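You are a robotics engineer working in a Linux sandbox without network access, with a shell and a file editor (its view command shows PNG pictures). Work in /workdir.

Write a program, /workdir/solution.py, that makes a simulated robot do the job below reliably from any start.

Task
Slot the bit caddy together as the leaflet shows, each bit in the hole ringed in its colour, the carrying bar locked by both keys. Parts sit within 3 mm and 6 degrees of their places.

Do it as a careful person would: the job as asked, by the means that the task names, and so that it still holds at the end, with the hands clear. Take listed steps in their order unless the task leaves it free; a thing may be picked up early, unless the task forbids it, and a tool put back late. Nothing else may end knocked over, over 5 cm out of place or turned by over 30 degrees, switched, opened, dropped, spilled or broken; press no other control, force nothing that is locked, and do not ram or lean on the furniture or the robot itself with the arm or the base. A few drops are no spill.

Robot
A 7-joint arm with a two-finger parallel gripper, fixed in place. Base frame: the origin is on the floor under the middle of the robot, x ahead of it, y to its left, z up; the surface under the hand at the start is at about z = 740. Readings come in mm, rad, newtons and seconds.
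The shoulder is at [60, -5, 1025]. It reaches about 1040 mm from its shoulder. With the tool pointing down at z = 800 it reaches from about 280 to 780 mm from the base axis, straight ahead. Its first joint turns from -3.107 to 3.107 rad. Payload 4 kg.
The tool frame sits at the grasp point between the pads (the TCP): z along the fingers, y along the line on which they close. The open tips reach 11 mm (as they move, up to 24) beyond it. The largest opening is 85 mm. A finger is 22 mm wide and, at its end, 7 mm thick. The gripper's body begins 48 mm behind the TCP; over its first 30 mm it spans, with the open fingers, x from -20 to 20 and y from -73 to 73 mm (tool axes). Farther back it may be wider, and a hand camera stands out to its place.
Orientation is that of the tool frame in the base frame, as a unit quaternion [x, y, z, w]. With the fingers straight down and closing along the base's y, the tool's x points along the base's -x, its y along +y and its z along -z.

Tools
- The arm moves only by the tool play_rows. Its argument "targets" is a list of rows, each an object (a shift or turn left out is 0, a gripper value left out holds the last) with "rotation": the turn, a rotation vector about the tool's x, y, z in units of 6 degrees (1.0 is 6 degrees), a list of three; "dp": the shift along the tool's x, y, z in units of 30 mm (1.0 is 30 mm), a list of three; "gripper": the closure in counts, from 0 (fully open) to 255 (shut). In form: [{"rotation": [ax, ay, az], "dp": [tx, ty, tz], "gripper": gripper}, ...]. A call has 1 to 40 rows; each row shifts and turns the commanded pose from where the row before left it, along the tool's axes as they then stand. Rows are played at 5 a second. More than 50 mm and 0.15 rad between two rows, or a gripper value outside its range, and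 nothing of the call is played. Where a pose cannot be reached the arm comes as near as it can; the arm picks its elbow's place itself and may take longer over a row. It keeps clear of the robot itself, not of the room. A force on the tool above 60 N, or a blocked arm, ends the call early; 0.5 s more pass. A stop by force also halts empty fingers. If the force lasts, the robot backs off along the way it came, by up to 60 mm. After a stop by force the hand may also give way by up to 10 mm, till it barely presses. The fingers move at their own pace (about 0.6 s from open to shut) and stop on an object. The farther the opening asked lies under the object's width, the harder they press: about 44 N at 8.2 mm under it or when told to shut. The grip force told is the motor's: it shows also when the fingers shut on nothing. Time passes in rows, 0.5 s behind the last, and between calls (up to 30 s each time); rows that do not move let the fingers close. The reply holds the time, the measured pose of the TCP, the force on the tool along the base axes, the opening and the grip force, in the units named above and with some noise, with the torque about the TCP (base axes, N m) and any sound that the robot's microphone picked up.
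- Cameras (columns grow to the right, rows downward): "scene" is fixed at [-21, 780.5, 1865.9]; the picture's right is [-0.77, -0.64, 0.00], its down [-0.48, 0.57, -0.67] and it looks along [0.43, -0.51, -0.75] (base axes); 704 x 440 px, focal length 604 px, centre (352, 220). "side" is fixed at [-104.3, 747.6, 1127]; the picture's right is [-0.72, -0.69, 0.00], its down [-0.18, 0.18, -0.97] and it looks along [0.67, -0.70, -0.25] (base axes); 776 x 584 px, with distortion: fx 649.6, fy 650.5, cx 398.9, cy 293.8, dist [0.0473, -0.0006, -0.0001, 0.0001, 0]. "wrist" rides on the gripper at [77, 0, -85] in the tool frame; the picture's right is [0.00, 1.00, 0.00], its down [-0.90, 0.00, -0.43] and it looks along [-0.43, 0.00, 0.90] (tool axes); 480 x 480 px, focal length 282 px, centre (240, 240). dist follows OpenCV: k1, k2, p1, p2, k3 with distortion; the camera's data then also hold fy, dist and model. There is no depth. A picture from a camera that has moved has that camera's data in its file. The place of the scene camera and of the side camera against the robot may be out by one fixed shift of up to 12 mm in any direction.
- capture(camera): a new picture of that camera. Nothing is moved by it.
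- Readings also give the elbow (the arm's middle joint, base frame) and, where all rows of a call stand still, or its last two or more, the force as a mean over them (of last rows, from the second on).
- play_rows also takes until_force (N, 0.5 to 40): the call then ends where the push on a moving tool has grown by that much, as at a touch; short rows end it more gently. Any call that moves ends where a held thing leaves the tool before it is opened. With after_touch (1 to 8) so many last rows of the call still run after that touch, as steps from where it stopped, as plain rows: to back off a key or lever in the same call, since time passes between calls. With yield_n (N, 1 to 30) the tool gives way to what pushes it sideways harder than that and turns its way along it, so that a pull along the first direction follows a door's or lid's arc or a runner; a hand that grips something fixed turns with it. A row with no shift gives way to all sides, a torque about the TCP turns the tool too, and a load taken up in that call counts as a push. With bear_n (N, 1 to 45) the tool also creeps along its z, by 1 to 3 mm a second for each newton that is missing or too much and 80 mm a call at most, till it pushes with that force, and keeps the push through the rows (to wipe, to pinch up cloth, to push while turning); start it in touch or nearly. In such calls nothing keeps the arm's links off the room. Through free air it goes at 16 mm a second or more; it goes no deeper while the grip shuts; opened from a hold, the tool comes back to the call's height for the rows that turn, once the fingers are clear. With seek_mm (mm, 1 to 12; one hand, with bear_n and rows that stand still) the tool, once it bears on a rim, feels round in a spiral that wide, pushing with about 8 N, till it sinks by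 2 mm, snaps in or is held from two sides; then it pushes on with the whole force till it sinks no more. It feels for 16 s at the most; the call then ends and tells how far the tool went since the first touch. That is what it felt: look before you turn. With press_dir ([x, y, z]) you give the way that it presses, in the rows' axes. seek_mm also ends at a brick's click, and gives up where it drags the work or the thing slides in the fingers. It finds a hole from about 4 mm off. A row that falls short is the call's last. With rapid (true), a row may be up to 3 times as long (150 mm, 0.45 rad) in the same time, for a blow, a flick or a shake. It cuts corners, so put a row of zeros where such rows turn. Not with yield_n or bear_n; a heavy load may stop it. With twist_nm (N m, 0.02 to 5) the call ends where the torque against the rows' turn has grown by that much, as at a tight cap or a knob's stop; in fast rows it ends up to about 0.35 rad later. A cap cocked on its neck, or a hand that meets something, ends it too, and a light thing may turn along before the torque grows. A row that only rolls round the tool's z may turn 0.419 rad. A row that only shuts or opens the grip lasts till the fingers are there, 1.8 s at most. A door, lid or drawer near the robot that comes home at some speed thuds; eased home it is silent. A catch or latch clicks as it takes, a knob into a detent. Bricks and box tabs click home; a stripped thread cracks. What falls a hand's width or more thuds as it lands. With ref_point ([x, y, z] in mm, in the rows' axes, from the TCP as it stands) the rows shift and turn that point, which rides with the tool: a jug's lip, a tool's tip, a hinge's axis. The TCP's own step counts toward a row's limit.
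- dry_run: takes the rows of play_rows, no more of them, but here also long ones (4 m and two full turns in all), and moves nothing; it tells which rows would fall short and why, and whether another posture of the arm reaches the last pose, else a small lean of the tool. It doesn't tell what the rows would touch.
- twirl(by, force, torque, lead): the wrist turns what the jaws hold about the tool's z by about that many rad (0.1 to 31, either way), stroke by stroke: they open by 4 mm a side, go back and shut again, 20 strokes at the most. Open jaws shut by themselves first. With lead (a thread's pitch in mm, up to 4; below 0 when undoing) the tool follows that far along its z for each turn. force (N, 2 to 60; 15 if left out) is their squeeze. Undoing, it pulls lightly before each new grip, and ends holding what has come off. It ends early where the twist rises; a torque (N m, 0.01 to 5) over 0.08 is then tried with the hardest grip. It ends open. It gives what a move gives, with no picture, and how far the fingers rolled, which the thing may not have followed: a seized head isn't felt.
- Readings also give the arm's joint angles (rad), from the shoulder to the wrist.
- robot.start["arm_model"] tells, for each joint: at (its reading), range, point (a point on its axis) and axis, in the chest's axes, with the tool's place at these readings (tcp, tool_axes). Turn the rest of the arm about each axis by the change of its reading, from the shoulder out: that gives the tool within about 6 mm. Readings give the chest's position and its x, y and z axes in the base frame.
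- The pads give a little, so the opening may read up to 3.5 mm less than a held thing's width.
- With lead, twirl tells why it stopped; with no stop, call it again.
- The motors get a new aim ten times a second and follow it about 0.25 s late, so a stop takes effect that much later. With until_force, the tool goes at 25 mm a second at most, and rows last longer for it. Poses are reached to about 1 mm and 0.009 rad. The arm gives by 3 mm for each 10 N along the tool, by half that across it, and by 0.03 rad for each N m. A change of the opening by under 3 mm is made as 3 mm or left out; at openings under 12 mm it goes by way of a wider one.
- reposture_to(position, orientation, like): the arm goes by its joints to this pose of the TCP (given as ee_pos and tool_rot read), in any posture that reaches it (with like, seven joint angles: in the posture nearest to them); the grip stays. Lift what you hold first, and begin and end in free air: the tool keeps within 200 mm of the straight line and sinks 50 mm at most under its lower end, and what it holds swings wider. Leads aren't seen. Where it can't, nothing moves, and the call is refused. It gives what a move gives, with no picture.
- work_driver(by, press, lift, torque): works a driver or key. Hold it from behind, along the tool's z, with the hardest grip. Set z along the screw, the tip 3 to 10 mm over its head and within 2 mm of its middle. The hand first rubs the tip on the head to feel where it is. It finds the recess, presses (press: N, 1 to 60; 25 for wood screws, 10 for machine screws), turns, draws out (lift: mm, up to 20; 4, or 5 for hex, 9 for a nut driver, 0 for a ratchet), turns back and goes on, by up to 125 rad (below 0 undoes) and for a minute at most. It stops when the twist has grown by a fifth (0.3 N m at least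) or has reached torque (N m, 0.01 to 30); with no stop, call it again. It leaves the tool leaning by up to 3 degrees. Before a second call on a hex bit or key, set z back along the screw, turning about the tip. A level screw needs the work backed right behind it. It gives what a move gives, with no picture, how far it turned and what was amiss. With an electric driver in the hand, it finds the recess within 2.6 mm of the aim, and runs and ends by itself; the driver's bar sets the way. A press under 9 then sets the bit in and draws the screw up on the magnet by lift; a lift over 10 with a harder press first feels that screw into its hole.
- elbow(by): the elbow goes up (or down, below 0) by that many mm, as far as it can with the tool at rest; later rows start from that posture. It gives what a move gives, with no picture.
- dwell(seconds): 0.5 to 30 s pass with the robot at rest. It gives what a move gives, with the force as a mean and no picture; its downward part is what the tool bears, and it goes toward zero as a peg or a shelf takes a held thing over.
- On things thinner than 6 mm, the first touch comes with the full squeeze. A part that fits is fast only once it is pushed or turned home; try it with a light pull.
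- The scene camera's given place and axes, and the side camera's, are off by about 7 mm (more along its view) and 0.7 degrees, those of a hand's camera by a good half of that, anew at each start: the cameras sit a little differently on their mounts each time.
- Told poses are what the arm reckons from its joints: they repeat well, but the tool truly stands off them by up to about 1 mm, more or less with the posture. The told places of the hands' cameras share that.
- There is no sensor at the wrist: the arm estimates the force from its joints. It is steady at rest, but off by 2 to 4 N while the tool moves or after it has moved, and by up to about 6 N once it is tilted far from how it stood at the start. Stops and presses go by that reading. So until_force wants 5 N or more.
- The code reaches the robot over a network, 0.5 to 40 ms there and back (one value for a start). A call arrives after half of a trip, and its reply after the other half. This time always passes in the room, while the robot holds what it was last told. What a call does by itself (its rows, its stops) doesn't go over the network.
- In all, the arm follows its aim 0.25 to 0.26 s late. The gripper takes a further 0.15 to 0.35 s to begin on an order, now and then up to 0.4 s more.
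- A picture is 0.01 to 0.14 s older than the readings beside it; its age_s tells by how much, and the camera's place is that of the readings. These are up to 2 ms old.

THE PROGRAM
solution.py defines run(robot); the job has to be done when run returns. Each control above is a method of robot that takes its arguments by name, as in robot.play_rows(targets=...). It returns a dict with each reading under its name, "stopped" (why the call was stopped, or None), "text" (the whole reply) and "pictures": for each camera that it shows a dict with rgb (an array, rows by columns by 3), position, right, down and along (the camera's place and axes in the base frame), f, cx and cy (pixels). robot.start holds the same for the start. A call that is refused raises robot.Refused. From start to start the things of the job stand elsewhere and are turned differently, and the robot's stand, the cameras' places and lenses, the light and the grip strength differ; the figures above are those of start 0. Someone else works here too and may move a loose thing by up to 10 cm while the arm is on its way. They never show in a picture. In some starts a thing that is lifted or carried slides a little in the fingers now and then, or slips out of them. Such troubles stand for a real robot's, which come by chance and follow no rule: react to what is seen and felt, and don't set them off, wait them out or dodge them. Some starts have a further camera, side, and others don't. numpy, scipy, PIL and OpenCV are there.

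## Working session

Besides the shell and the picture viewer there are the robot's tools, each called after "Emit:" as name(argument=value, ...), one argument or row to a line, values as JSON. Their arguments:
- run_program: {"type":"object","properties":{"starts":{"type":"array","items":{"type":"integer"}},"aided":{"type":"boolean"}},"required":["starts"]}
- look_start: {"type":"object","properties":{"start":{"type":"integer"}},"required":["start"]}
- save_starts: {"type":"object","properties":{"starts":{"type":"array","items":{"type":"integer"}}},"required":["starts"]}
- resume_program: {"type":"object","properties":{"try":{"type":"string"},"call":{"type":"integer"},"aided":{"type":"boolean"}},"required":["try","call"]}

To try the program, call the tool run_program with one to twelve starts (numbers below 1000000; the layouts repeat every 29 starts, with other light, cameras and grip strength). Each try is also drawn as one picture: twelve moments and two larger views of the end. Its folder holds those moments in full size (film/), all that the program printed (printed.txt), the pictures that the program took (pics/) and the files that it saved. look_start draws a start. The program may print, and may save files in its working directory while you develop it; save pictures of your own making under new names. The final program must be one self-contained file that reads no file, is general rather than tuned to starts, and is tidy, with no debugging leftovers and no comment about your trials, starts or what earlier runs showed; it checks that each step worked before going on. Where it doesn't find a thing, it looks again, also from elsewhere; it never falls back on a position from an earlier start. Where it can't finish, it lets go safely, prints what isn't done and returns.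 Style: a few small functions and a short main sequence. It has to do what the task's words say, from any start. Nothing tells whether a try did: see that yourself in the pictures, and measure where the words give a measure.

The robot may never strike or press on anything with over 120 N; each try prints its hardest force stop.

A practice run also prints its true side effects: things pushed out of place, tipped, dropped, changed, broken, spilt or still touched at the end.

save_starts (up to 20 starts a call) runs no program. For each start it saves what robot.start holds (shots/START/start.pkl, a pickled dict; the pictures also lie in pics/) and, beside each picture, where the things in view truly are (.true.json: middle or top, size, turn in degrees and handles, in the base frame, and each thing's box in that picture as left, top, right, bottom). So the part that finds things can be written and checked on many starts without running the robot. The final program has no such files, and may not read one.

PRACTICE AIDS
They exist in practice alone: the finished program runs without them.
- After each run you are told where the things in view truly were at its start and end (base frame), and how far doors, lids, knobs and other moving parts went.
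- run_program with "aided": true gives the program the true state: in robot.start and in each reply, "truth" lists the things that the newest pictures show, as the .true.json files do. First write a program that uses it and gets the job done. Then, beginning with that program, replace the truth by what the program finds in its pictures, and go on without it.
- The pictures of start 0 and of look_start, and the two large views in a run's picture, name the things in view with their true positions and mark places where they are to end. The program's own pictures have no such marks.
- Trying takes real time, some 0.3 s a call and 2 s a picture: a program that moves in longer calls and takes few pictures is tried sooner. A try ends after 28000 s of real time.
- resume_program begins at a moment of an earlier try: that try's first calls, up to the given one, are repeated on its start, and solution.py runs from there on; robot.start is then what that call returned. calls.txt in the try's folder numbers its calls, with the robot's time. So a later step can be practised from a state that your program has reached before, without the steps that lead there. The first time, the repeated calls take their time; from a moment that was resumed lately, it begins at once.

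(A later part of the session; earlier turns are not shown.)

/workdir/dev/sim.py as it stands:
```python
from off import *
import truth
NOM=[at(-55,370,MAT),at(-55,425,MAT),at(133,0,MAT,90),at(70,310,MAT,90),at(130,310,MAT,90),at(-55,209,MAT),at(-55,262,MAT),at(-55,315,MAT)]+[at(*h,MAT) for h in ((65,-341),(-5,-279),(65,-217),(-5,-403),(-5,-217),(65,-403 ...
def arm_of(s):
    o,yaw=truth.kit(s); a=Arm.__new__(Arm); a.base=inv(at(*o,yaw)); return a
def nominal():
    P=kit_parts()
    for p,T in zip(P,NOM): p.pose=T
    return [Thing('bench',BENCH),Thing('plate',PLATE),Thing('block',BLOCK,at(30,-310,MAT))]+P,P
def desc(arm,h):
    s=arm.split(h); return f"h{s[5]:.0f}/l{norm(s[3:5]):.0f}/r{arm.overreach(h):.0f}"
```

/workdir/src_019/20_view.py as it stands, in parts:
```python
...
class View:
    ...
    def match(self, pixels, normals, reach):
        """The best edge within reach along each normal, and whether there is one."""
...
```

```bash
cd /workdir; cat dev/hooks.py; cat dev/t3.py dev/t5.py; cat dev/sm.sh dev/sec.sh; ls runs | tail -40
```

```text
# ================= development hooks =================
import pickle, time, traceback
np.set_printoptions(suppress=True, linewidth=220)
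LOG = open('log.txt', 'w', buffering=1)
def log(*a):
    if a[0] == '=====': STATE['tag'] = a[1].split()[0]
    print(*a, file=LOG)
def fmt(T): return f"{T[:3, 3].round(1)}"
def vec(T): return np.r_[T[:3, 3], turn_of(T)].round(2)
STATE = {'n': 0, 'tag': '', 'truth': {}, 'job': None}
_play = Arm.play
def play(self, poses, opening=None, **o):
    ok = _play(self, poses, opening, **o); r = self.reply; e = self.pose @ inv(poses[-1])
    log(f" {r['time']:.1f} n{len(poses)} {fmt(self.pose)} e{(self.pose - poses[-1])[:3, 3].round(1)}{turn_of(e).round(1)} F{np.round(self.base[:3,:3] @ r['wrist_force'], 0)} w{r['width']}",
        f"q{np.round(r['joint angles'], 1)}" if len(poses) > 8 and not o else '', o or '', (r['stopped'] or '')[:(38 if 'as was asked' in (r['stopped'] or '') else 200)], r.get('sound') or '', [l for l in r['text'].split('\n') if 'out of reach' in l] or '')
    note_truth(self, r.get('truth'))
    return ok
def note_truth(arm, truth):
    job = STATE['job']; STATE['last'] = truth or STATE.get('last')
    if not job or job.arm.white is None: return
    for t in truth or []:
        c = np.array(t['centre'], float); seen = STATE['truth'].setdefault(t['name'], [])
        if not any(norm(c - o) < 2.5 for o in seen):
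            p = apply(arm.base, c); held = job.held and norm(p - arm.pose[:3, 3]) < 90 and job.held.name.split()[-1] in t['name']
            if held: log('   T held', t['name'], apply(inv(arm.pose), p).round(1), t['tilt'])
            else:
                if STATE['tag'] not in ('cal', 'survey'): log('   T NEW', t['name'], p.round(), t['yaw'], t['tilt'])
                seen.append(c)
Arm.play = play
_look = Arm.look
def look(self):
    cap = self.robot.capture
    box_ = {}
    class R:
        def capture(s, camera): box_['r'] = cap(camera=camera); return box_['r']
    robot, self.robot = self.robot, R()
    try: v = _look(self)
    finally: self.robot = robot
    STATE['n'] += 1; job = STATE['job']; truth = box_['r'].get('truth')
    name = f"v{STATE['n']:03d}_{STATE['tag']}"
    pickle.dump({'pic': box_['r']['pictures']['wrist'], 'hand': self.pose, 'w': self.width, 'base': self.base, 'mount': self.mount, 'white': self.white, 'truth': truth,
                 'things': [(t.name, t.pose) for t in job.things()] if job else [], 'held': job and job.held and (job.held.name, job.in_hand)}, open(name + '.pkl', 'wb'))
    log('  look', name); note_truth(self, truth)
    return v
Arm.look = look
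_init = Job.__init__
def init(self, robot): _init(self, robot); STATE['job'] = self
Job.__init__ = init

_stock = Job.take_stock
NOM=[at(-55,370,MAT),at(-55,425,MAT),at(133,0,MAT,90),at(70,310,MAT,90),at(130,310,MAT,90),at(-55,209,MAT),at(-55,262,MAT),at(-55,315,MAT)]+[None]*8+[at(-133,0,-14,90),at(-105,-250,MAT),at(-105,-320,MAT)]
def take_stock(self):
    STATE['tag'] = 'survey'; _stock(self); bad = []
    for p in self.parts:
        if p in self.bits:
            c = STATE['truth'].get(p.name + ' boring bit')
            e = 99 if p.lost else norm(apply(p.pose, 43.5 * UP) - apply(self.arm.base, c[-1])) if c else -1
        else: e = 99 if p.lost else min(norm((p.pose - T)[:3, 3]) for q, T in zip(self.parts, NOM) if q.name == p.name)
        if e > 4: bad.append(f'{p.name} {e:.0f}')
    log('STOCK', bad)
    if bad: print('STOCK', bad)
    if any(b.split()[0] not in BITS for b in bad):
        for p, T in zip(self.parts, NOM):
            if T is not None: p.pose, p.lost, p.rack.pose = T, False, T
Job.take_stock = take_stock
_run = run
def run(robot):
    STATE['tag'] = 'cal'
    try: _run(robot)
    except Exception: log(traceback.format_exc()); print('crash', traceback.format_exc()[-300:])

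# forced drops of wooden parts in transit; no bits
NOM=[at(-55,370,MAT),at(-55,425,MAT),at(133,0,MAT,90),at(70,310,MAT,90),at(130,310,MAT,90),at(-55,209,MAT),at(-55,262,MAT),at(-55,315,MAT)]+[None]*8+[at(-133,0,-14,90),at(-105,-250,MAT),at(-105,-320,MAT)]
def take_stock(self):
    STATE['tag'] = 'survey'; self.block.pose = at(30, -310, MAT)
    self.survey([(0, -310, 300)])
    for p, T in zip(self.parts, NOM):
        if T is not None: p.pose, p.lost, p.rack.pose = T, False, T
        else:
            c = STATE['truth'].get(p.name + ' boring bit')
            if c:
                c = apply(self.arm.base, c[-1])
                if c[2] > 15: p.pose, p.lost = at(c[0], c[1], c[2] - 43.5), False
    rng = STATE['rng'] = np.random.default_rng(int(self.arm.robot.start['pictures']['wrist']['rgb'].sum()))
    STATE['kind'] = kind = rng.choice(3, p=(.25, .5, .25))
    W = self.woods
    STATE['todo'] = [W[:3], W[:8], W[:2] + W[8:]][kind]
    STATE['drop'] = [[W[rng.integers(2)], W[2]], [W[3 + rng.integers(2)], *rng.permutation(W[5:8])[:2]], W[8:]][kind]
Job.take_stock = take_stock
Job.stand_up_bits = lambda self: None
def assemble(self, part):
    if part not in STATE['todo'] or self.arm.reply['time'] > 1000: return
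    try: ok = self.persist(part, lambda part: part.home, 6)
    except Trouble as t: ok = False; log('GIVEUP', t)
    if not ok and part.name in ('gable', 'bar'): STATE['todo'] = []
    log('RESULT', part.name, ok)
Job.assemble = assemble
_travel = Workplace.travel
def travel(self, goal, opening=None):
    if self.held in STATE.get('drop', []):
        STATE['drop'].remove(self.held); arm = self.arm; way = []
        for g in (*self.clear_route(goal, arm.width), goal): way += arm.between(way[-1] if way else arm.aim, g, 30) + [g]
        i = int(STATE['rng'].integers(3, len(way))); way = way[:i + 2]; chain = [arm.aim] + way
        rows = [{'dp': list(T[:3, 3] / 30), 'rotation': list(turn_of(T) / 6)} for T in (inv(a) @ b for a, b in zip(chain, chain[1:]))]
        rows[max(i - 2, 0)]['gripper'] = int((85.3 - arm.width - 8) * 3)
        for k in range(0, len(rows), 40): arm.read(arm.robot.play_rows(targets=rows[k:k + 40]))
        arm.aim = way[-1]; log('DROP', self.held.name, i, fmt(arm.pose)); arm.grip(0)
        raise Trouble('dropped')
    return _travel(self, goal, opening)
Workplace.travel = travel
_run = run
def run(robot):
    STATE['tag'] = 'cal'
    try: _run(robot)
    except Exception: log(traceback.format_exc()); print('crash', traceback.format_exc()[-300:])
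#!/bin/bash
# sm.sh RUNDIR : one line per part with anything unusual (all if 2nd arg)
python - "$@" <<'P'
import sys,re
for d in sys.argv[1:]:
    L=open(f'/workdir/runs/{d}/log.txt').read().split('=====')
    out=[]
    st=[l for l in L[0].split('\n') if l.startswith('STOCK')]
    for sec in L[1:]:
        lines=sec.split('\n'); name=lines[0].strip()[:6]; s=''
        for l in lines[1:]:
            t=l.split()
            if not t: continue
            if t[0]=='pecks' and (int(t[1])>2): s+=f' p{t[1]}'
            if t[0]=='left' and abs(float(t[1]))>1.6: s+=f' L{t[1]}'
            if t[0]=='sits':
                v=[float(x) for x in re.findall(r'-?\d+\.?\d*',l)]
                if v[0]<.8 or max(map(abs,v[1:4]))>1.6: s+=f' s{v[0]}({v[1]:.0f},{v[2]:.0f},{v[3]:.0f})'
            if t[0]=='TROUBLE': s+=' !'+' '.join(t[1:])[:34]
            if t[0]=='spot': s+=f' spot{t[2]}'
            if t[0]=='plan' and ('bar' in name or t[3]=='14'): s+=f' w{t[3]}' if f' w{t[3]}' not in s else ''
        if s: out.append(name+':'+s)
    t=re.findall(r'\n (\d+)\.\d n',L[-1])
    print(d,*st,len(L)-1,'moves',t[-1:] ,'|',' | '.join(out))
P
#!/bin/bash
# sec.sh RUNDIR NAME NTH [from-pattern] : the log of a part's nth move, without travel lines
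python - "$@" <<'P'
import sys,re
d,name,n=sys.argv[1:4]; pat=sys.argv[4] if len(sys.argv)>4 else None; N=int(sys.argv[5]) if len(sys.argv)>5 else 40
S=[s for s in open(f'/workdir/runs/{d}/log.txt').read().split('=====')[1:] if s.split('\n')[0].strip().startswith(name)][int(n)]
L=S.split('\n')
if pat: L=L[max(0,[i for i,l in enumerate(L) if re.search(pat,l)][0]-1):]
out=[];last=None
for l in L:
    if re.search(r' w8[45]\.\d',l) and 'stopped' not in l: continue
    if l.startswith('   T held'):
        if out: out[-1]+=' T'+l[l.index('['):]
        continue
    l=re.sub(r'\]\[[^\]]*\] F','] F',l); l=re.sub(r' +',' ',l).replace("{'until_force': ",'U').replace('}','').replace('the force on the to','').replace('np.float64','').replace('array','').replace('[ ','[')
    if l.startswith(' look') and out: out[-1]+=' '+l.split()[1][:4]; continue
    out.append(l[:150])
print('\n'.join(out[:N]))
P
015_start242
015_start252
015_start253
016_start290
016_start291
016_start292
016_start294
016_start295
016_start296
016_start298
016_start299
016_start301
016_start302
017_start303
017_start304
017_start305
017_start306
017_start313
017_start314
017_start315
017_start316
017_start317
017_start318
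018_start322
018_start326
018_start329
018_start336
018_start337
018_start338
018_start339
018_start340
018_start341
019_start322
019_start326
019_start329
019_start336
019_start337
019_start338
019_start339
019_start340
```

```bash
cd /workdir; cat dev/off.py; cat dev/test_fall.py; cat dev/smoke.py | head -80
```

```text
import sys; sys.path.insert(0,'/workdir/dev')
from core import *
import pickle,glob,time
np.set_printoptions(suppress=True, linewidth=220)
def vec(T): return np.r_[T[:3, 3], turn_of(T)].round(2)
@lru_cache(None)
def white_of(D):
    d=pickle.load(open(sorted(glob.glob(D+'/v*_survey.pkl'))[0],'rb')); c=load(sorted(glob.glob(D+'/v*_cal.pkl'))[-4],d['base'],d['mount'])
    return tones_of(np.median(c.colours(c.pixels(box((-110, -100, 100, 110), range(-100, 101, 10), (MAT,)))),axis=0)/BACKDROPS['mat'])
def load(f,base=None,mount=None):
    d=pickle.load(open(glob.glob(f+'*.pkl')[0] if not f.endswith('pkl') else f,'rb'))
    if 'hand' in d:
        b=d['base'] if base is None else base; hand=b@inv(d['base'])@d['hand']
    else:
        b=base; T=np.eye(4); T[:3,:3]=d['R']; T[:3,3]=d['p']; hand=b@T
    v=View(d['pic'],hand,d.get('w',85),d.get('white') if d.get('white') is not None else None if '_cal' in f else white_of(f.rsplit('/',1)[0])); v.told=b@v.told; v.camera=v.told@(d['mount'] if mount is None else mount); v.d=d
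    return v
def calib(views,shape=None):
    plate=Thing('plate',shape or PLATE); out={}
    def put(x):
        out['m']=pose(x[:3],x[3:6]); plate.pose=at(x[6],x[7],0,x[8]); out['x']=x
        for view,slack in zip(views,x[9:].reshape(-1,6)): view.camera=view.told@out['m']@pose(slack[:3],slack[3:])
    s=adjust(views,plate,[],put,[6]*3+[.6]*3+[10,10,3]+([.3]*3+[.04]*3)*len(views),(16,10,6,3,2,2))
    return s,plate.pose,out['m'],out['x'][9:].reshape(-1,6)
def draw(v,things,others=(),scale=3,crop=None,gamma=.7,pad=25):
    im=cv2.resize((255*(v.rgb/255)**gamma).astype(np.uint8),None,fx=scale,fy=scale,interpolation=cv2.INTER_CUBIC); allp=[]
    for t in things:
        P,n=v.outline(t,others); px=v.pixels(apply(t.pose,P)); allp.append(px)
        if not len(P): continue
        f,ok=v.match(px,n,2); good=ok&(abs(((f-px)*n).sum(1))<.8)
        for (x,y),g in zip(px,good): cv2.circle(im,(int((x+.5)*scale),int((y+.5)*scale)),1,(0,255,255) if g else (255,0,255),-1)
    allp=np.vstack(allp)
    if crop is None and len(allp): lo=np.clip(allp.min(0)-pad,0,480).astype(int); hi=np.clip(allp.max(0)+pad,0,480).astype(int); crop=(*lo,*hi)
    if crop: im=im[int(crop[1]*scale):int(crop[3]*scale),int(crop[0]*scale):int(crop[2]*scale)]
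    return im[::-1,::-1]
def tile(ims,out='/tmp/a.png',width=1600):
    rows=[[]]
    for i in ims:
        if sum(j.shape[1]+3 for j in rows[-1])+i.shape[1]>width and rows[-1]: rows.append([])
        rows[-1].append(i)
    R=[np.hstack([np.pad(i,((0,max(j.shape[0] for j in r)-i.shape[0]+3),(0,3),(0,0))) for i in r]) for r in rows]
    w=max(r.shape[1] for r in R); cv2.imwrite(out,np.vstack([np.pad(r,((0,0),(0,w-r.shape[1]),(0,0))) for r in R])[:,:,::-1])
SH={'gab':GABLE,'tra':TENONED_RAIL,'ten':TENONED_RAIL,'rai':SIDE_RAIL,'sid':SIDE_RAIL,'div':DIVIDER,'bar':BAR,'key':KEY,'pla':PLATE,'ben':BENCH,'blo':BLOCK}
def rack_shape(p): return RESTS if p[2,3]>-20 else KEY_HOLDER if p[1,3]<-200 else CLEATS
def blank_job():
    import core; A=core.Arm; core.Arm=lambda r:None
    try: return Job(None)
    finally: core.Arm=A
def world(v): return [Thing(n,rack_shape(p) if n=='rack' else KEY_HOLDER if n=='key holder' else SH.get(n[:3]) if n.split()[0] not in BITS else BitShape(BITS[n.split()[0]][0]),p) for n,p in v.d['things']]
def get10(n):
    D='/workdir/runs/010_start0/'; base,M=pickle.load(open(D+'cal.pk','rb')); f=glob.glob(D+f'v{n:03d}*.pkl')[0]
    v=load(f,base,M); W=world(v); t=[w for w in W if w.name==f.split('_')[-2]][0]
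    if v.d['held']: t.pose=v.hand.pose@v.d['held'][1]
    return v,t,W
def get(s,n,run='011'):
    f=glob.glob(f'/workdir/runs/{run}_start{s}/v{n:03d}*.pkl')[0]; v=load(f); W=world(v); t=None
    if v.d['held']:
        T=v.hand.pose@v.d['held'][1]; t=min([w for w in W if w.name==v.d['held'][0]],key=lambda w:norm((w.pose-T)[:3,3])); t.pose=T
    return v,t,W
from test_stock import *
import sim
from sim import arm_of, desc
def scene(s,k):
    j=blank_job(); j.block.pose=at(30,-310,MAT); j.arm=arm_of(s)
    for p,T in zip(j.parts,sim.NOM): p.pose,p.lost=T,False
    for p in j.woods: p.rack.pose=p.pose
    for p in j.parts[:k]:
        if p.seats: p.pose=p.seats[0].pose
    if k>16: j.bar.pose=at(0,0,WINDOW,90)
    return j,j.parts[k]
def flat(p,u,v,z,yaw): return at(u,v,z+4.5,yaw)@pose(turn=(-90,0,0))@pose(-p.shape.middle)
def steps(j,p):
    out=[]
    for _ in range(3):
        if p.stands: break
        g=fallen_grips(p); S=rack_seats(j.arm,j.things(p),p,g)
        try: pl=j.plan(p,g,S)
        except Trouble: out.append('NONE'+str([round(s.cost) if s.cost<99 else 'inf' for s in S])); break
        out.append(f"{pl.cost:.0f}w{pl.grip.width:.0f}:{desc(j.arm,p.pose@at(yaw=pl.spin)@pl.grip.hand)}>{desc(j.arm,pl.seat.pose@pl.grip.hand)}"); p.pose=pl.seat.pose
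    return ' '.join(out)
if __name__=='__main__':
  for s in map(int,sys.argv[1:]):
    for k,u,v,z,yaw in ((0,0,0,0,30),(1,60,195,MAT,90),(2,0,0,0,80),(3,10,0,20,70),(4,0,0,20,100),(5,0,-20,40,10),(5,50,195,MAT,5),(7,0,30,40,-30),(17,-125,-180,MAT,20),(17,-125,0,MAT,0),(18,-125,0,MAT,90),(18,0,200,MAT,120)):
        j,p=scene(s,k); p.pose=flat(p,u,v,z,yaw); t=time.time()
        print(s,p.name[:5],k,steps(j,p),f'{time.time()-t:.0f}s',flush=True)
"""runs the built solution.py with a fake robot and stubbed vision"""
import sys,os,importlib.util,numpy as np
sys.path.insert(0,'/workdir/dev'); import truth
os.makedirs('/tmp/smoke',exist_ok=True); os.chdir('/tmp/smoke')
spec=importlib.util.spec_from_file_location('sol','/workdir/solution.py'); S=importlib.util.module_from_spec(spec); spec.loader.exec_module(S)
from scipy.spatial.transform import Rotation
at,pose,MAT=S.at,S.pose,S.MAT; norm=np.linalg.norm
NOM=[at(-55,370,MAT),at(-55,425,MAT),at(133,0,MAT,90),at(70,310,MAT,90),at(130,310,MAT,90),at(-55,209,MAT),at(-55,262,MAT),at(-55,315,MAT)]+[at(*h,MAT) for h in ((65,-341),(-5,-279),(65,-217),(-5,-403),(-5,-217),(65,-403),(-5,-341),(65,-279))]+[at(-133,0,-14,90),at(-105,-250,MAT),at(-105,-320,MAT)]
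seed=int(sys.argv[1]); J=[]
class Robot:
    class Refused(Exception): pass
    def __init__(s):
        s.T=S.hand_at((500,-200,1040),180); s.w=85; s.t=0; s.start=s.reply(); s.start['pictures']={'wrist':{'rgb':np.array([seed])}}
    def reply(s): return {'time':s.t,'text':'','wrist_force':np.zeros(3),'ee_pos':s.T[:3,3].copy(),'tool_rot':Rotation.from_matrix(s.T[:3,:3]).as_quat(),'width':s.w,'stopped':None,'joint angles':[0,0,0,0,0,1,0]}
    def play_rows(s,targets,**o):
        assert 1<=len(targets)<=40
        for r in targets:
            assert norm(r['dp'])*30<=50, r
            assert norm(r['rotation'])*6<=8.59, r
            s.T=s.T@pose(np.array(r['dp'])*30,np.array(r['rotation'])*6); s.t+=.2
            if 'gripper' in r:
                s.w=85.3-r['gripper']/3
                if r['gripper']==255 and J[0].grip and not J[0].held: s.w=J[0].grip.width
        s.t+=.5
        return s.reply()
def find_plate(j):
    J.append(j); o,yaw=truth.kit(seed); j.arm.rebase(at(*o,yaw)); j.arm.white=np.zeros(3); j.arm.look=lambda: None
S.Job.find_plate=find_plate
S.fit=lambda *a,**k: .95; S.likeness=lambda v,t,o,p,b: np.ones(len(p))*.9
def spot_wood(views,t,others,fallen):
    j=J[0]
    if t is j.block: t.pose=at(30,-310,MAT)
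    elif fallen and t is not j.bar: t.pose=at(0,0,44.5 if t.name=='divider' else 24.5,70)@pose(turn=(-90,0,0))@pose(-t.shape.middle) if t.name!='key' else at(-125,-180,MAT+4.5,20)@pose(turn=(-90,0,0))@pose(-t.shape.middle)
    else: t.pose=NOM[j.parts.index(t)]
    return .9
def spot_bit(v,t,*a): t.pose=NOM[J[0].parts.index(t)]; return .9
S.spot_wood,S.spot_bit=spot_wood,spot_bit
r=Robot(); S.run(r); print('end',round(r.t),[p.name[:3] for p in J[0].parts if p.home])
```

```bash
cd /workdir; dev/sm.sh $(cd runs; ls -d 016_* 017_*)
```

```text
016_start290 STOCK [] 27 moves ['1270'] | blue: L-2.6 s0.55(1,-3,16) spot0.63 | blue: !the blue is not where it was spot0.62 | blue: !the blue is not where it was spot0.63 | green: w14 !the arm was stopped on its way spot0.72 | green: s0.86(2,0,1) | blue: p9 | gable: !the arm was stopped on its way L3.4 s0.91(5,-2,-1) spot0.82 | white: s0.75(1,-0,0) | bar: w20 | bar: w20
016_start291 STOCK [] 27 moves ['1344'] | black: !the black is not where it was spot0.74 | green: !the green does not go in | side r: L2.1 | side r: L-2.0 | yellow: !the yellow is not where it was spot1.03 | white: s0.55(1,2,0) | bar: w20 | bar: w20
016_start292 STOCK [] 22 moves ['984'] | white: s0.53(0,-0,1) | bar: w20 | bar: w20 s1.0(0,-0,-2)
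016_start294 STOCK [] 24 moves ['1080'] | yellow: L6.8 s0.37(-1,-1,20) s0.21(-0,0,12) spot0.73 | white: s0.47(1,-1,0) | bar: w20 | bar: w20 | key: s0.94(0,-2,1)
016_start295 STOCK [] 25 moves ['1192'] | divide: L-2.6 | orange: L10.5 s0.38(-1,0,1) s0.23(0,-0,6) spot0.76 | orange: L16.0 s0.77(-0,0,19) spot0.79 | yellow: L-2.0 | white: s0.47(0,0,0) | bar: w20 | bar: w20
016_start296 STOCK [] 27 moves ['1411'] | green: !the arm was stopped on its way spot0.65 | green: s0.48(1,4,-1) spot0.69 | green: p6 | orange: L8.9 s0.35(-0,1,11) s0.23(-0,0,5) spot0.44 spot0.55 | orange: !the fingers missed the orange spot0.57 | orange: !the fingers missed the orange spot0.55 spot0.66 | orange: L16.7 s0.65(-0,1,21) spot0.48 spot0.76 | white: s0.51(1,-0,1) | bar: w20 | bar: w20
016_start298 STOCK [] 23 moves ['1051'] | tenone: !the tenoned rail is not where it w spotrail | divide: L-1.8 | purple: s0.89(-2,-1,1) | white: s0.58(0,1,1) | bar: w20 | bar: w20
016_start299 STOCK [] 29 moves ['1494'] | purple: s0.53(10,2,0) spot0.81 | purple: s0.88(2,-1,1) | blue: s0.94(2,-2,-0) | tenone: !the tenoned rail does not go in L3.8 s0.91(-3,1,2) | tenone: s0.93(-2,-0,-1) | side r: s0.91(0,-0,-2) | divide: p3 | yellow: L3.0 s0.45(-2,1,1) s0.23(1,0,3) spot0.73 | yellow: s0.66(-1,-1,1) | yellow: L3.6 s0.36(0,2,0) s0.26(1,0,4) spot0.71 | yellow: L3.6 | white: s0.57(-1,-0,1) | bar: w20 | bar: w20 | key: s0.94(-1,-2,1)
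016_start301 STOCK [] 26 moves ['1407'] | green: w14 s0.62(0,1,-1) spot0.76 | gable: !the gable does not go in s0.53(-3,-0,-1) spot0.87 | side r: s0.91(1,1,-3) | divide: L-1.9 | red: L5.0 s0.61(-3,-1,23) s0.4(-2,0,11) spot0.68 | red: s0.76(-1,3,-1) | white: s0.48(1,-0,0) | bar: w20 | bar: w20 | key: s0.98(2,-0,-1)
016_start302 STOCK [] 26 moves ['1252'] | black: s0.9(2,0,-0) | black: L7.3 s0.26(1,0,15) spot0.74 | black: L-2.1 | side r: L2.1 | white: s0.53(1,-1,0) | bar: w20 | bar: w20
017_start303 STOCK [] 12 moves ['1042'] | blue: w14 s0.27(5,1,-1) spot0.76 | tenone: s0.89(1,0,-3) | side r: L3.4 | divide: !the arm was stopped on its way spot0.68 spot0.7 | divide: !the divider is not where it was spot0.63 spot0.56 spot0.49 spot0.59 spot0.55
017_start304 STOCK [] 24 moves ['1249'] | black: p5 | side r: s0.96(-1,0,-2) | bar: w20 | bar: w20
017_start305 STOCK [] 30 moves ['1679'] | gable: p4 | black: !the black slipped | purple: p5 | bar: w20 !the arm was stopped on its way spot0.85 | bar: w20 | bar: w20 | key: !the key does not go in | key: !the key does not go in | key: !the key does not go in | key: !there is no room to take the key spot0.87 | key: !there is no room to take the key spot0.89 | key: !there is no room to take the key spot0.86 | key: !there is no room to take the key spot0.91
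017_start306 STOCK [] 21 moves ['2890'] | blue: !the fingers missed the blue spot0.29 spot0.42 spot0.43 spot0.43 spot0.48 | blue: !the blue is not where it was spot0.43 spot0.44 spot0.45 spot0.37 spot0.44 | blue: !the blue is not where it was spot0.44 spot0.46 spot0.45 spot0.38 spot0.45 | green: w14 s0.7(-2,-1,-1) | black: s0.9(2,1,-1) | blue: !the blue is not where it was spot0.44 spot0.46 spot0.44 spot0.4 spot0.44 | blue: s0.26(-1,-1,-0) spot0.67 | blue: s0.78(1,0,0) | side r: L-13.9 s0.36(1,3,16) s0.42(1,4,12) spotrail spotrail spotrail spotrail spotrail | side r: !there is no room to take the side  spotrail spotrail spotrail spotrail spotrail | side r: !there is no room to take the side  spotrail spotrail spotrail | side r: !there is no room to take the side  spotrail spotrail spotrail spotrail spotrail | side r: !there is no room to take the side  spotrail spotrail spotrail spotrail spotrail | side r: !there is no room to take the side  spotrail spotrail spotrail spotrail spotrail | side r: !there is no room to take the side  spotrail spotrail spotrail
017_start313 STOCK [] 24 moves ['1217'] | purple: s0.87(2,-0,1) | blue: w14 | blue: s0.87(2,-0,0) | side r: s0.89(0,1,-3) | side r: s0.9(1,0,-2) | bar: w20 | bar: w20
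017_start314 STOCK [] 5 moves ['718'] | green: w14 s0.48(2,-4,-1) spot0.74 | green: s0.77(2,0,3) spot1.12 | gable: !the gable does not go in s0.68(-1,1,5) spot0.44 spot0.53 spot0.56 spot0.52 spot0.51
017_start315 STOCK [] 26 moves ['1419'] | blue: w14 L6.8 s0.52(1,-0,-7) spot0.79 | green: s0.51(0,-3,-1) spot0.73 | bar: w20 | bar: w20
017_start316 STOCK [] 29 moves ['1606'] | purple: !the purple slipped spot0.76 | blue: w14 s0.48(-2,4,0) spot0.76 | blue: s0.77(2,0,-0) | tenone: s0.83(1,0,-3) | side r: !the side rail slipped | side r: L2.1 s0.84(1,-0,-2) | purple: !the arm was stopped on its way spot0.67 | purple: !the purple does not go in | blue: s0.76(0,-0,-0) | bar: w20 L3.1 | bar: w20
017_start317 STOCK ['black 4'] 25 moves ['1348'] | blue: s0.5(-1,-2,14) spot0.98 | green: s0.94(-2,2,-1) | black: s0.73(0,0,-1) | purple: s0.77(0,-0,0) | bar: w20 | bar: w20 L-1.9
017_start318 STOCK [] 26 moves ['1438'] | purple: s0.93(2,-1,0) | blue: w14 s0.45(-2,-2,0) spot0.61 | blue: s0.64(-1,-3,-2) spot1.04 | black: s0.95(1,2,-1) | gable: s0.89(-1,0,-2) | black: s0.84(-2,0,1) | bar: w20 | bar: w20
```

```bash
cd /workdir; dev/sec.sh 016_start294 yellow 0 'host' 24; echo; dev/sec.sh 016_start295 orange 0 'host' 24; echo; dev/sec.sh 016_start299 yellow 0 'host' 20;  echo; dev/sec.sh 016_start301 red 0 'host' 20
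```

```text
 host 0.98 [-0.55 -0.33 0.34]
 in hand 0.71 [0.6 0.42 -12.82 -0.35 -3.49 0. ] None
 739.6 n2 [-29.4 28.3 118.5] e[-0.5 0. -0.1] F[1. 1. 0.] w14.3  T[-0.8  0.6 42. ] 3
 743.2 n15 [-29.3 28.2 88.1] e[-0.4 -0.1 -1.1] F[0. 0. 2.] w14.3 U12  T[-0.8  0.6 41.6] 3
 pecks 1 [0. -0. 0.]
 744.7 n5 [-28.7 28. 86. ] e[0.2 -0.3 10.8] F[1. -0. 2.] w14.3 U12 stopped in row 5: o  T[-1.5  0.3 42.5] 2
 left 6.8
 746.0 n2 [-28.7 28. 86. ] e[0.2 -0.3 -0. ] F[1. -0. 2.] w27.3 
 T NEW yellow boring bit [-39. 27. 33.] -66.0 46
 747.2 n3 [-31.6 28.8 131. ] e[-0.2 0.2 0.1] F[3. 1. 1.] w27.3  v120
 sits 0.37 [-0.93 -1.17 19.92 -0.35 0.09 -0. ]
 748.6 n1 [-31.7 28.6 130.6] e[-0.3 0. -0.3] F[2. -0. 1.] w27.3 
 749.9 n2 [-30.8 28. 130.6] e[0.6 -0.6 -0.3] F[2. -0. 1.] w0.0 
 751.5 n5 [-27.9 27.3 121.2] e[0.1 -0.7 0. ] F[0. -0. 0.] w0.0 
 754.4 n12 [-27.9 27.9 88.3] e[0.1 -0.1 0.1] F[1. 0. 2.] w0.0 U15 
 755.8 n4 [-28.2 27.7 121.7] e[-0.2 -0.3 0.5] F[1. -1. 2.] w0.0 
 756.7 n1 [-28.3 27.5 160.8] e[-0.3 -0.5 -0. ] F[1. 0. 1.] w0.0  v121 v122 v123 v124
 sits 0.21 [-0.22 0.44 11.87 -0.01 0.08 -0. ] v125 v126 v127 v128
 spot yellow 0.73 (([-6.85, 26.34, 1.79]), ([-0.72, 0.02, 0.69]), (0.12))


 host 0.96 [0.5 -0.34 1.3 ]
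 in hand 0.73 [0.37 -0.18 -6.92 0.09 -1.04 0. ] None
 796.4 n1 [-28. -27.6 115.7] e[0.7 0.9 0.2] F[2. -1. -2.] w17.6  T[ 1.2  0.6 41.7] 2
 800.1 n16 [-28.9 -28. 85.6] e[-0.2 0.5 0.6] F[1. -1. -0.] w17.6 U12  T[ 1.6  0.3 42.7] 2
 pecks 1 [0. -0. 0.]
 801.4 n5 [-28.9 -28.2 85.5] e[-0.2 0.3 14.5] F[1. -1. -0.] w17.6 U12 stopped in row 4: o  T[ 0.6  1.1 42.5] 1
 left 10.5
 802.8 n2 [-28.9 -28.2 85.5] e[-0.2 0.3 0.5] F[1. -1. -1.] w30.1 
 T NEW orange boring bit [-38. -29. 32.] -82.0 46
 804.1 n4 [-30.4 -27.9 130.1] e[-0.3 0.7 0.1] F[1. -1. 0.] w30.1  v122
 sits 0.38 [-0.69 0.11 1.3 0.48 -0.17 0. ]
 805.4 n1 [-30.5 -28.2 129.9] e[-0.4 0.4 -0.1] F[1. -1. -0.] w30.1 
 806.9 n2 [-30.5 -28.2 130. ] e[-0.4 0.4 0. ] F[1. -1. -0.] w0.0 
 808.4 n5 [-28.7 -28. 121.6] e[-0.7 -0. 0.4] F[1. -1. -0.] w0.0 
 811.3 n12 [-28.2 -27.3 87.8] e[-0.2 0.7 -0.4] F[1. -1. 0.] w0.0 U15 
 812.7 n4 [-28.5 -27.1 120.5] e[-0.5 0.9 -0.7] F[-0. -0. -1.] w0.0 
 813.5 n1 [-28.7 -27.3 160.2] e[-0.7 0.7 -0.6] F[1. -1. -2.] w0.0  v123 v124 v125 v126
 sits 0.23 [0.46 -0.41 5.77 -0.13 -0.13 -0. ] v127 v128 v129 v130
 spot orange 0.76 (([-6.48, -28.06, 1.26]), ([-0.72, -0.01, 0.7 ]), (0.62))


 host 0.98 [0.02 1.24 0.12]
 in hand 0.73 [2.46 0.27 -15.98 -0.07 -3.57 0. ] None
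 1035.9 n2 [-25.9 29.1 121.8] e[0.9 -0.5 0. ] F[2. -1. -2.] w14.5  T[-0.5 -0.7 42.2] 3
 1039.5 n15 [-26.2 28.9 91.7] e[0.6 -0.7 -0.4] F[-2. -0. 1.] w14.5 U12  T[-1.2  0.1 42.1] 3
 pecks 1 [0. -0. 0.]
 1041.3 n5 [-25.5 29.4 85. ] e[1.3 -0.2 6.9] F[2. -1. 4.] w14.5 U12 stopped in row 5: o  T[-0.8  0.6 41.4] 3
 left 3.0
 1042.6 n2 [-25.5 29.4 85. ] e[1.3 -0.2 -0. ] F[2. -1. 3.] w27.2 
 T NEW yellow boring bit [-38. 29. 32.] -82.0 46
 1044.0 n4 [-27.9 29.6 130.1] e[1.6 -0. 0.2] F[0. 1. -2.] w26.9  v147
 sits 0.45 [-1.57 0.58 1.48 0.16 -0.09 0. ]
 1045.2 n1 [-28. 29.5 129.9] e[1.5 -0.1 -0. ] F[-0. 1. -2.] w26.9 
 1046.6 n2 [-28. 29.5 130. ] e[1.5 -0.1 0.1] F[-0. 1. -2.] w0.0 
 1048.1 n5 [-27.3 27.1 120.2] e[0.7 -0.9 -1. ] F[-1. 0. 1.] w0.0 
 1050.8 n11 [-26.8 27.8 88.2] e[1.2 -0.2 0. ] F[0. -0. 3.] w0.0 U15 
 1052.1 n4 [-27.1 27.4 121.4] e[0.9 -0.6 0.2] F[0. 0. -1.] w0.0 
 1053.6 n1 [-27. 27.8 159.2] e[1. -0.2 -1.6] F[-0. -1. 0.] w0.0  v148 v149 v150 v151
 sits 0.23 [0.95 0.13 3.06 0.27 -0.5 -0. ] v152 v153 v154 v155
 spot yellow 0.73 (([-4.87, 29.43, 1.2 ]), ([-0.73, -0.02, 0.69]), (-0.16))


 host 0.95 [0.61 0.16 0.38]
 in hand 0.65 [1.52 0.15 -14.36 -0.26 -3.2 -0. ] None
 987.5 n2 [-27.9 -84.4 120.4] e[-0.3 0.2 -0.3] F[0. 1. -1.] w19.6  T[ 0.8 -0.4 42. ] 3
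 991.0 n15 [-28. -84.6 90.3] e[-0.4 -0. -0.9] F[1. 0. 2.] w19.6 U12  T[ 1.1 -0.2 41.9] 3
 pecks 1 [0. 0. 0.]
 992.6 n5 [-27.4 -84.6 86.2] e[0.2 -0. 9. ] F[-0. 1. 2.] w19.6 U12 stopped in row 5: o  T[ 1.1  0.1 42.8] 4
 left 5.0
 994.0 n2 [-27.3 -84.5 86.2] e[0.3 0.1 -0. ] F[-0. 1. 2.] w32.3 
 T NEW red boring bit [-28. -89. 43.] 0.0 13
 995.3 n4 [-27.7 -86.9 131.3] e[0.1 0.6 0.2] F[-0. 0. 0.] w32.3  v136
 sits 0.61 [-3.18 -0.67 23.18 -0.4 -0.39 -0. ]
 996.5 n1 [-28.1 -87.3 160.9] e[-0.3 0.2 -0.2] F[1. 1. -0.] w32.3 
 997.8 n2 [-28. -87.4 161.3] e[-0.2 0.1 0.2] F[1. 1. -1.] w0.0 
 999.3 n5 [-27.6 -83.9 120.7] e[0.4 0.1 -0.5] F[-1. 1. 2.] w0.0 
 1001.4 n11 [-27.4 -84.3 111.1] e[0.6 -0.3 22.9] F[1. 1. 2.] w0.0 U15 stopped in row 8: o 
 1002.4 n2 [-28.3 -83.3 120.8] e[-0.3 0.7 -0.4] F[-0. 0. -1.] w0.0 
 1003.2 n1 [-28.2 -84. 160.6] e[-0.2 0. -0.2] F[1. 1. 0.] w0.0  v137 v138 v139 v140
 sits 0.4 [-1.51 0.03 11.08 -0.79 -0.76 0. ] v141 v142 v143 v144
 spot red 0.68 (([-27.76, -79.68, 0.36]), ([0. , -0.24, 0.97]), (0.18))
```

```bash
cd /workdir; cat runs/017_*/log.txt runs/016_*/log.txt | grep 'measured' | python -c "
import sys,re,collections
D=collections.defaultdict(list)
for l in sys.stdin:
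    m=re.match(r'\s*measured ([a-z ]+) ([\d.]+) ([\d.]+)',l)
    D[m[1]].append((float(m[3]),float(m[2])))
for k,v in D.items(): print(k,len(v),sorted(v)[:9])
"; cat dev/test_stock.py | head -40; ls dev
```

```text
from off import *
import core, truth
core.vec=vec; core.STATE={}
L=[]
core.log=lambda *a: L.append(' '.join(map(str,a)))
NOM=[at(-55,370,MAT),at(-55,425,MAT),at(133,0,MAT,90),at(70,310,MAT,90),at(130,310,MAT,90),at(-55,209,MAT),at(-55,262,MAT),at(-55,315,MAT)]+[None]*8+[at(-133,0,-14,90),at(-105,-250,MAT),at(-105,-320,MAT)]
def job_of(run,s):
    D=f'/workdir/runs/{run}_start{s}/'
    V=[load(f) for f in sorted(glob.glob(D+'v*_survey.pkl'))][:12]
    c=load(sorted(glob.glob(D+'v*_cal.pkl'))[-4],V[0].d['base'],V[0].d['mount'])
    j=blank_job()
    j.white=tones_of(np.median(c.colours(c.pixels(box((-110, -100, 100, 110), range(-100, 101, 10), (MAT,)))),axis=0)/BACKDROPS['mat']); j.held=None
    j.survey=lambda l:V; j.find=lambda t:None
    return j,V
if __name__=='__main__':
  for s in map(int,sys.argv[2:]):
    j,V=job_of(sys.argv[1],s); t=time.time(); L.clear(); S={}
    sp=j.spot
    def spot(th,v,*a):
        r=sp(th,v,*a); S[id(th)]=float(L[-1].split('(')[0].split('False')[0].split()[-1]); return r
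    j.spot=spot
    j.take_stock(); B=truth.bits(s); out=[]
    for p in j.parts:
        if p in j.bits: e=99 if p.lost else norm(apply(p.pose,43.5*UP)-B[p.name][0]) if p.name in B else -1
        else: e=99 if p.lost else min(norm((p.pose-T)[:3,3]) for q,T in zip(j.parts,NOM) if q.name==p.name)
        out.append(f"{p.name[:3]}{'' if p.lost or p.stands else '*'} {S[id(p)]:.2f}/{e:.0f}"+('!!' if e>4 else ''))
    print(s,f'{time.time()-t:.0f}s blk {S[id(j.block)]}/{norm(j.block.pose[:2,3]-(30,-310)):.0f}',' '.join(out),flush=True)
_e.py
_v.py
ba0.py
base.py
bittruth.pk
colstat.py
colstat2.py
core.py
crop2.py
crops.py
dbg2.py
dbg_bit.py
dbg_plan.py
diag.py
ends.py
findkit.py
foot.py
he0.npy
held.py
hooks.py
lg.sh
lift.py
mock.py
motion.py
off.py
ortho.py
pk.sh
pk2.py
sec.sh
sg.py
shapefit.py
sheet.py
sim.py
slides.py
slides2.py
sm.sh
smoke.py
sub.py
surv.py
t1.py
t2.py
t3.py
t4.py
t5.py
test_bits.py
test_bits2.py
test_fall.py
test_held.py
test_loose.py
test_plan.py
test_plan2.py
test_plan3.py
test_plan4.py
test_stock.py
tr.sh
truth.py
vis0.py
x1.pyTraceback (most recent call last):
  File "<string>", line 6, in <module>
    D[m[1]].append((float(m[3]),float(m[2])))
      ~^^^
TypeError: 'NoneType' object is not subscriptable
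```

```bash
cd /workdir; cat runs/017_*/log.txt runs/016_*/log.txt | grep '^  measured' | python -c "
import sys,re,collections
D=collections.defaultdict(list)
for l in sys.stdin:
    m=re.match(r'\s*measured ([a-z ]+) ([\d.]+) ([\d.]+)',l)
    if m: D[m[1]].append((float(m[3]),float(m[2])))
for k,v in D.items(): print(k,len(v),sorted(v)[:9])
"; cat dev/_v.py | head -50
```

```text
green 90 [(0.57, 0.67), (0.57, 0.81), (0.63, 0.69), (0.65, 0.77), (0.66, 0.76), (0.68, 0.68), (0.7, 0.75), (0.72, 0.76), (0.72, 0.8)]
blue 93 [(0.17, 0.45), (0.25, 0.55), (0.25, 0.56), (0.26, 0.31), (0.4, 0.7), (0.46, 0.69), (0.47, 0.45), (0.54, 0.74), (0.56, 0.57)]
black 70 [(0.3, 0.67), (0.58, 0.77), (0.62, 0.65), (0.68, 0.64), (0.68, 0.78), (0.69, 0.74), (0.69, 0.83), (0.71, 0.85), (0.72, 0.76)]
gable 82 [(0.59, 0.77), (0.69, 0.78), (0.69, 0.78), (0.74, 0.78), (0.75, 0.79), (0.77, 0.78), (0.77, 0.83), (0.78, 0.84), (0.79, 0.74)]
tenoned rail 42 [(0.25, 0.74), (0.37, 0.79), (0.43, 0.78), (0.67, 0.88), (0.82, 0.83), (0.88, 0.88), (0.88, 0.88), (0.88, 0.88), (0.88, 0.89)]
side rail 78 [(0.42, 0.8), (0.77, 0.87), (0.79, 0.86), (0.82, 0.81), (0.83, 0.84), (0.83, 0.85), (0.83, 0.85), (0.83, 0.85), (0.83, 0.89)]
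divider 105 [(0.41, 0.43), (0.63, 0.74), (0.71, 0.91), (0.76, 0.77), (0.76, 0.83), (0.84, 0.87), (0.85, 0.87), (0.85, 0.87), (0.85, 0.88)]
purple 64 [(0.49, 0.8), (0.58, 0.8), (0.67, 0.81), (0.75, 0.87), (0.78, 0.77), (0.82, 0.78), (0.82, 0.82), (0.82, 0.86), (0.83, 0.77)]
red 38 [(0.55, 0.77), (0.8, 0.88), (0.84, 0.85), (0.84, 0.88), (0.86, 0.82), (0.86, 0.86), (0.88, 0.88), (0.89, 0.91), (0.89, 0.91)]
orange 46 [(0.53, 0.52), (0.53, 0.58), (0.54, 0.54), (0.67, 0.6), (0.75, 0.81), (0.81, 0.84), (0.83, 0.82), (0.83, 0.85), (0.85, 0.78)]
yellow 48 [(0.32, 0.6), (0.77, 0.75), (0.83, 0.86), (0.83, 0.87), (0.83, 0.89), (0.84, 0.88), (0.85, 0.9), (0.86, 0.88), (0.88, 0.86)]
white 34 [(0.53, 0.72), (0.57, 0.92), (0.59, 0.77), (0.6, 0.76), (0.61, 0.78), (0.64, 0.84), (0.66, 0.96), (0.67, 0.72), (0.67, 0.85)]
bar 70 [(0.8, 0.94), (0.83, 0.82), (0.84, 0.9), (0.84, 0.92), (0.85, 0.89), (0.86, 0.93), (0.87, 0.93), (0.87, 0.95), (0.87, 0.95)]
key 70 [(0.74, 0.85), (0.79, 0.78), (0.83, 0.83), (0.83, 0.85), (0.84, 0.85), (0.84, 0.87), (0.84, 0.89), (0.84, 0.89), (0.84, 0.9)]
from off import *
import re
ims=[]; k=0
for d in sorted(glob.glob('/workdir/runs/019_*')):
    s=int(d[-3:]); L=open(d+'/log.txt').read().split('\n')
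    for i,l in enumerate(L):
        if l.startswith('DROP'):
            j=[n for n in range(i,len(L)) if L[n].startswith('RESULT')][0]
            sp=[x for x in L[i:j] if x.startswith('  spot')]
            if not sp: print('--',s,l,L[i-1][-90:]); continue
            looks=[int(x.split()[1][1:4]) for x in L[i:j] if x.startswith('  look')]
            ev=[x.split()[0][:4]+(x.split()[1] if x.split()[0] in('pecks','plan','sits') else '') for x in L[i:j] if x.strip() and x.split()[0] in('pecks','TROUBLE','sits','GIVEUP')]
            print(k,s,l[5:],'v',looks[0],'|',re.sub(r'array|np.float64|[()]| +(?= )','',sp[0][7:]),'|',len(sp),L[j][-5:],' '.join(ev)[:70])
            c=np.array(list(map(float,re.findall(r'-?\d+\.\d*',sp[0])[1:4])))
            V=[get(s,n,'019')[0] for n in looks[:4]]
            v=max(V,key=lambda v:v.clear[tuple(np.clip(v.pixels(c),0,479).astype(int)[::-1])]*500.+v.pixels(c)[1]*.3-norm(v.pixels(c)-(240,330)))
            x,y=np.clip(v.pixels(c),(135,100),(345,380)).astype(int)
            im=(255*(v.rgb[y-100:y+100,x-135:x+135]/255)**.8).astype('u1')[::-1,::-1].copy(); cv2.putText(im,str(k),(3,18),0,.6,(255,255,0),2); ims.append(im); k+=1
tile(ims,width=1400)
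```

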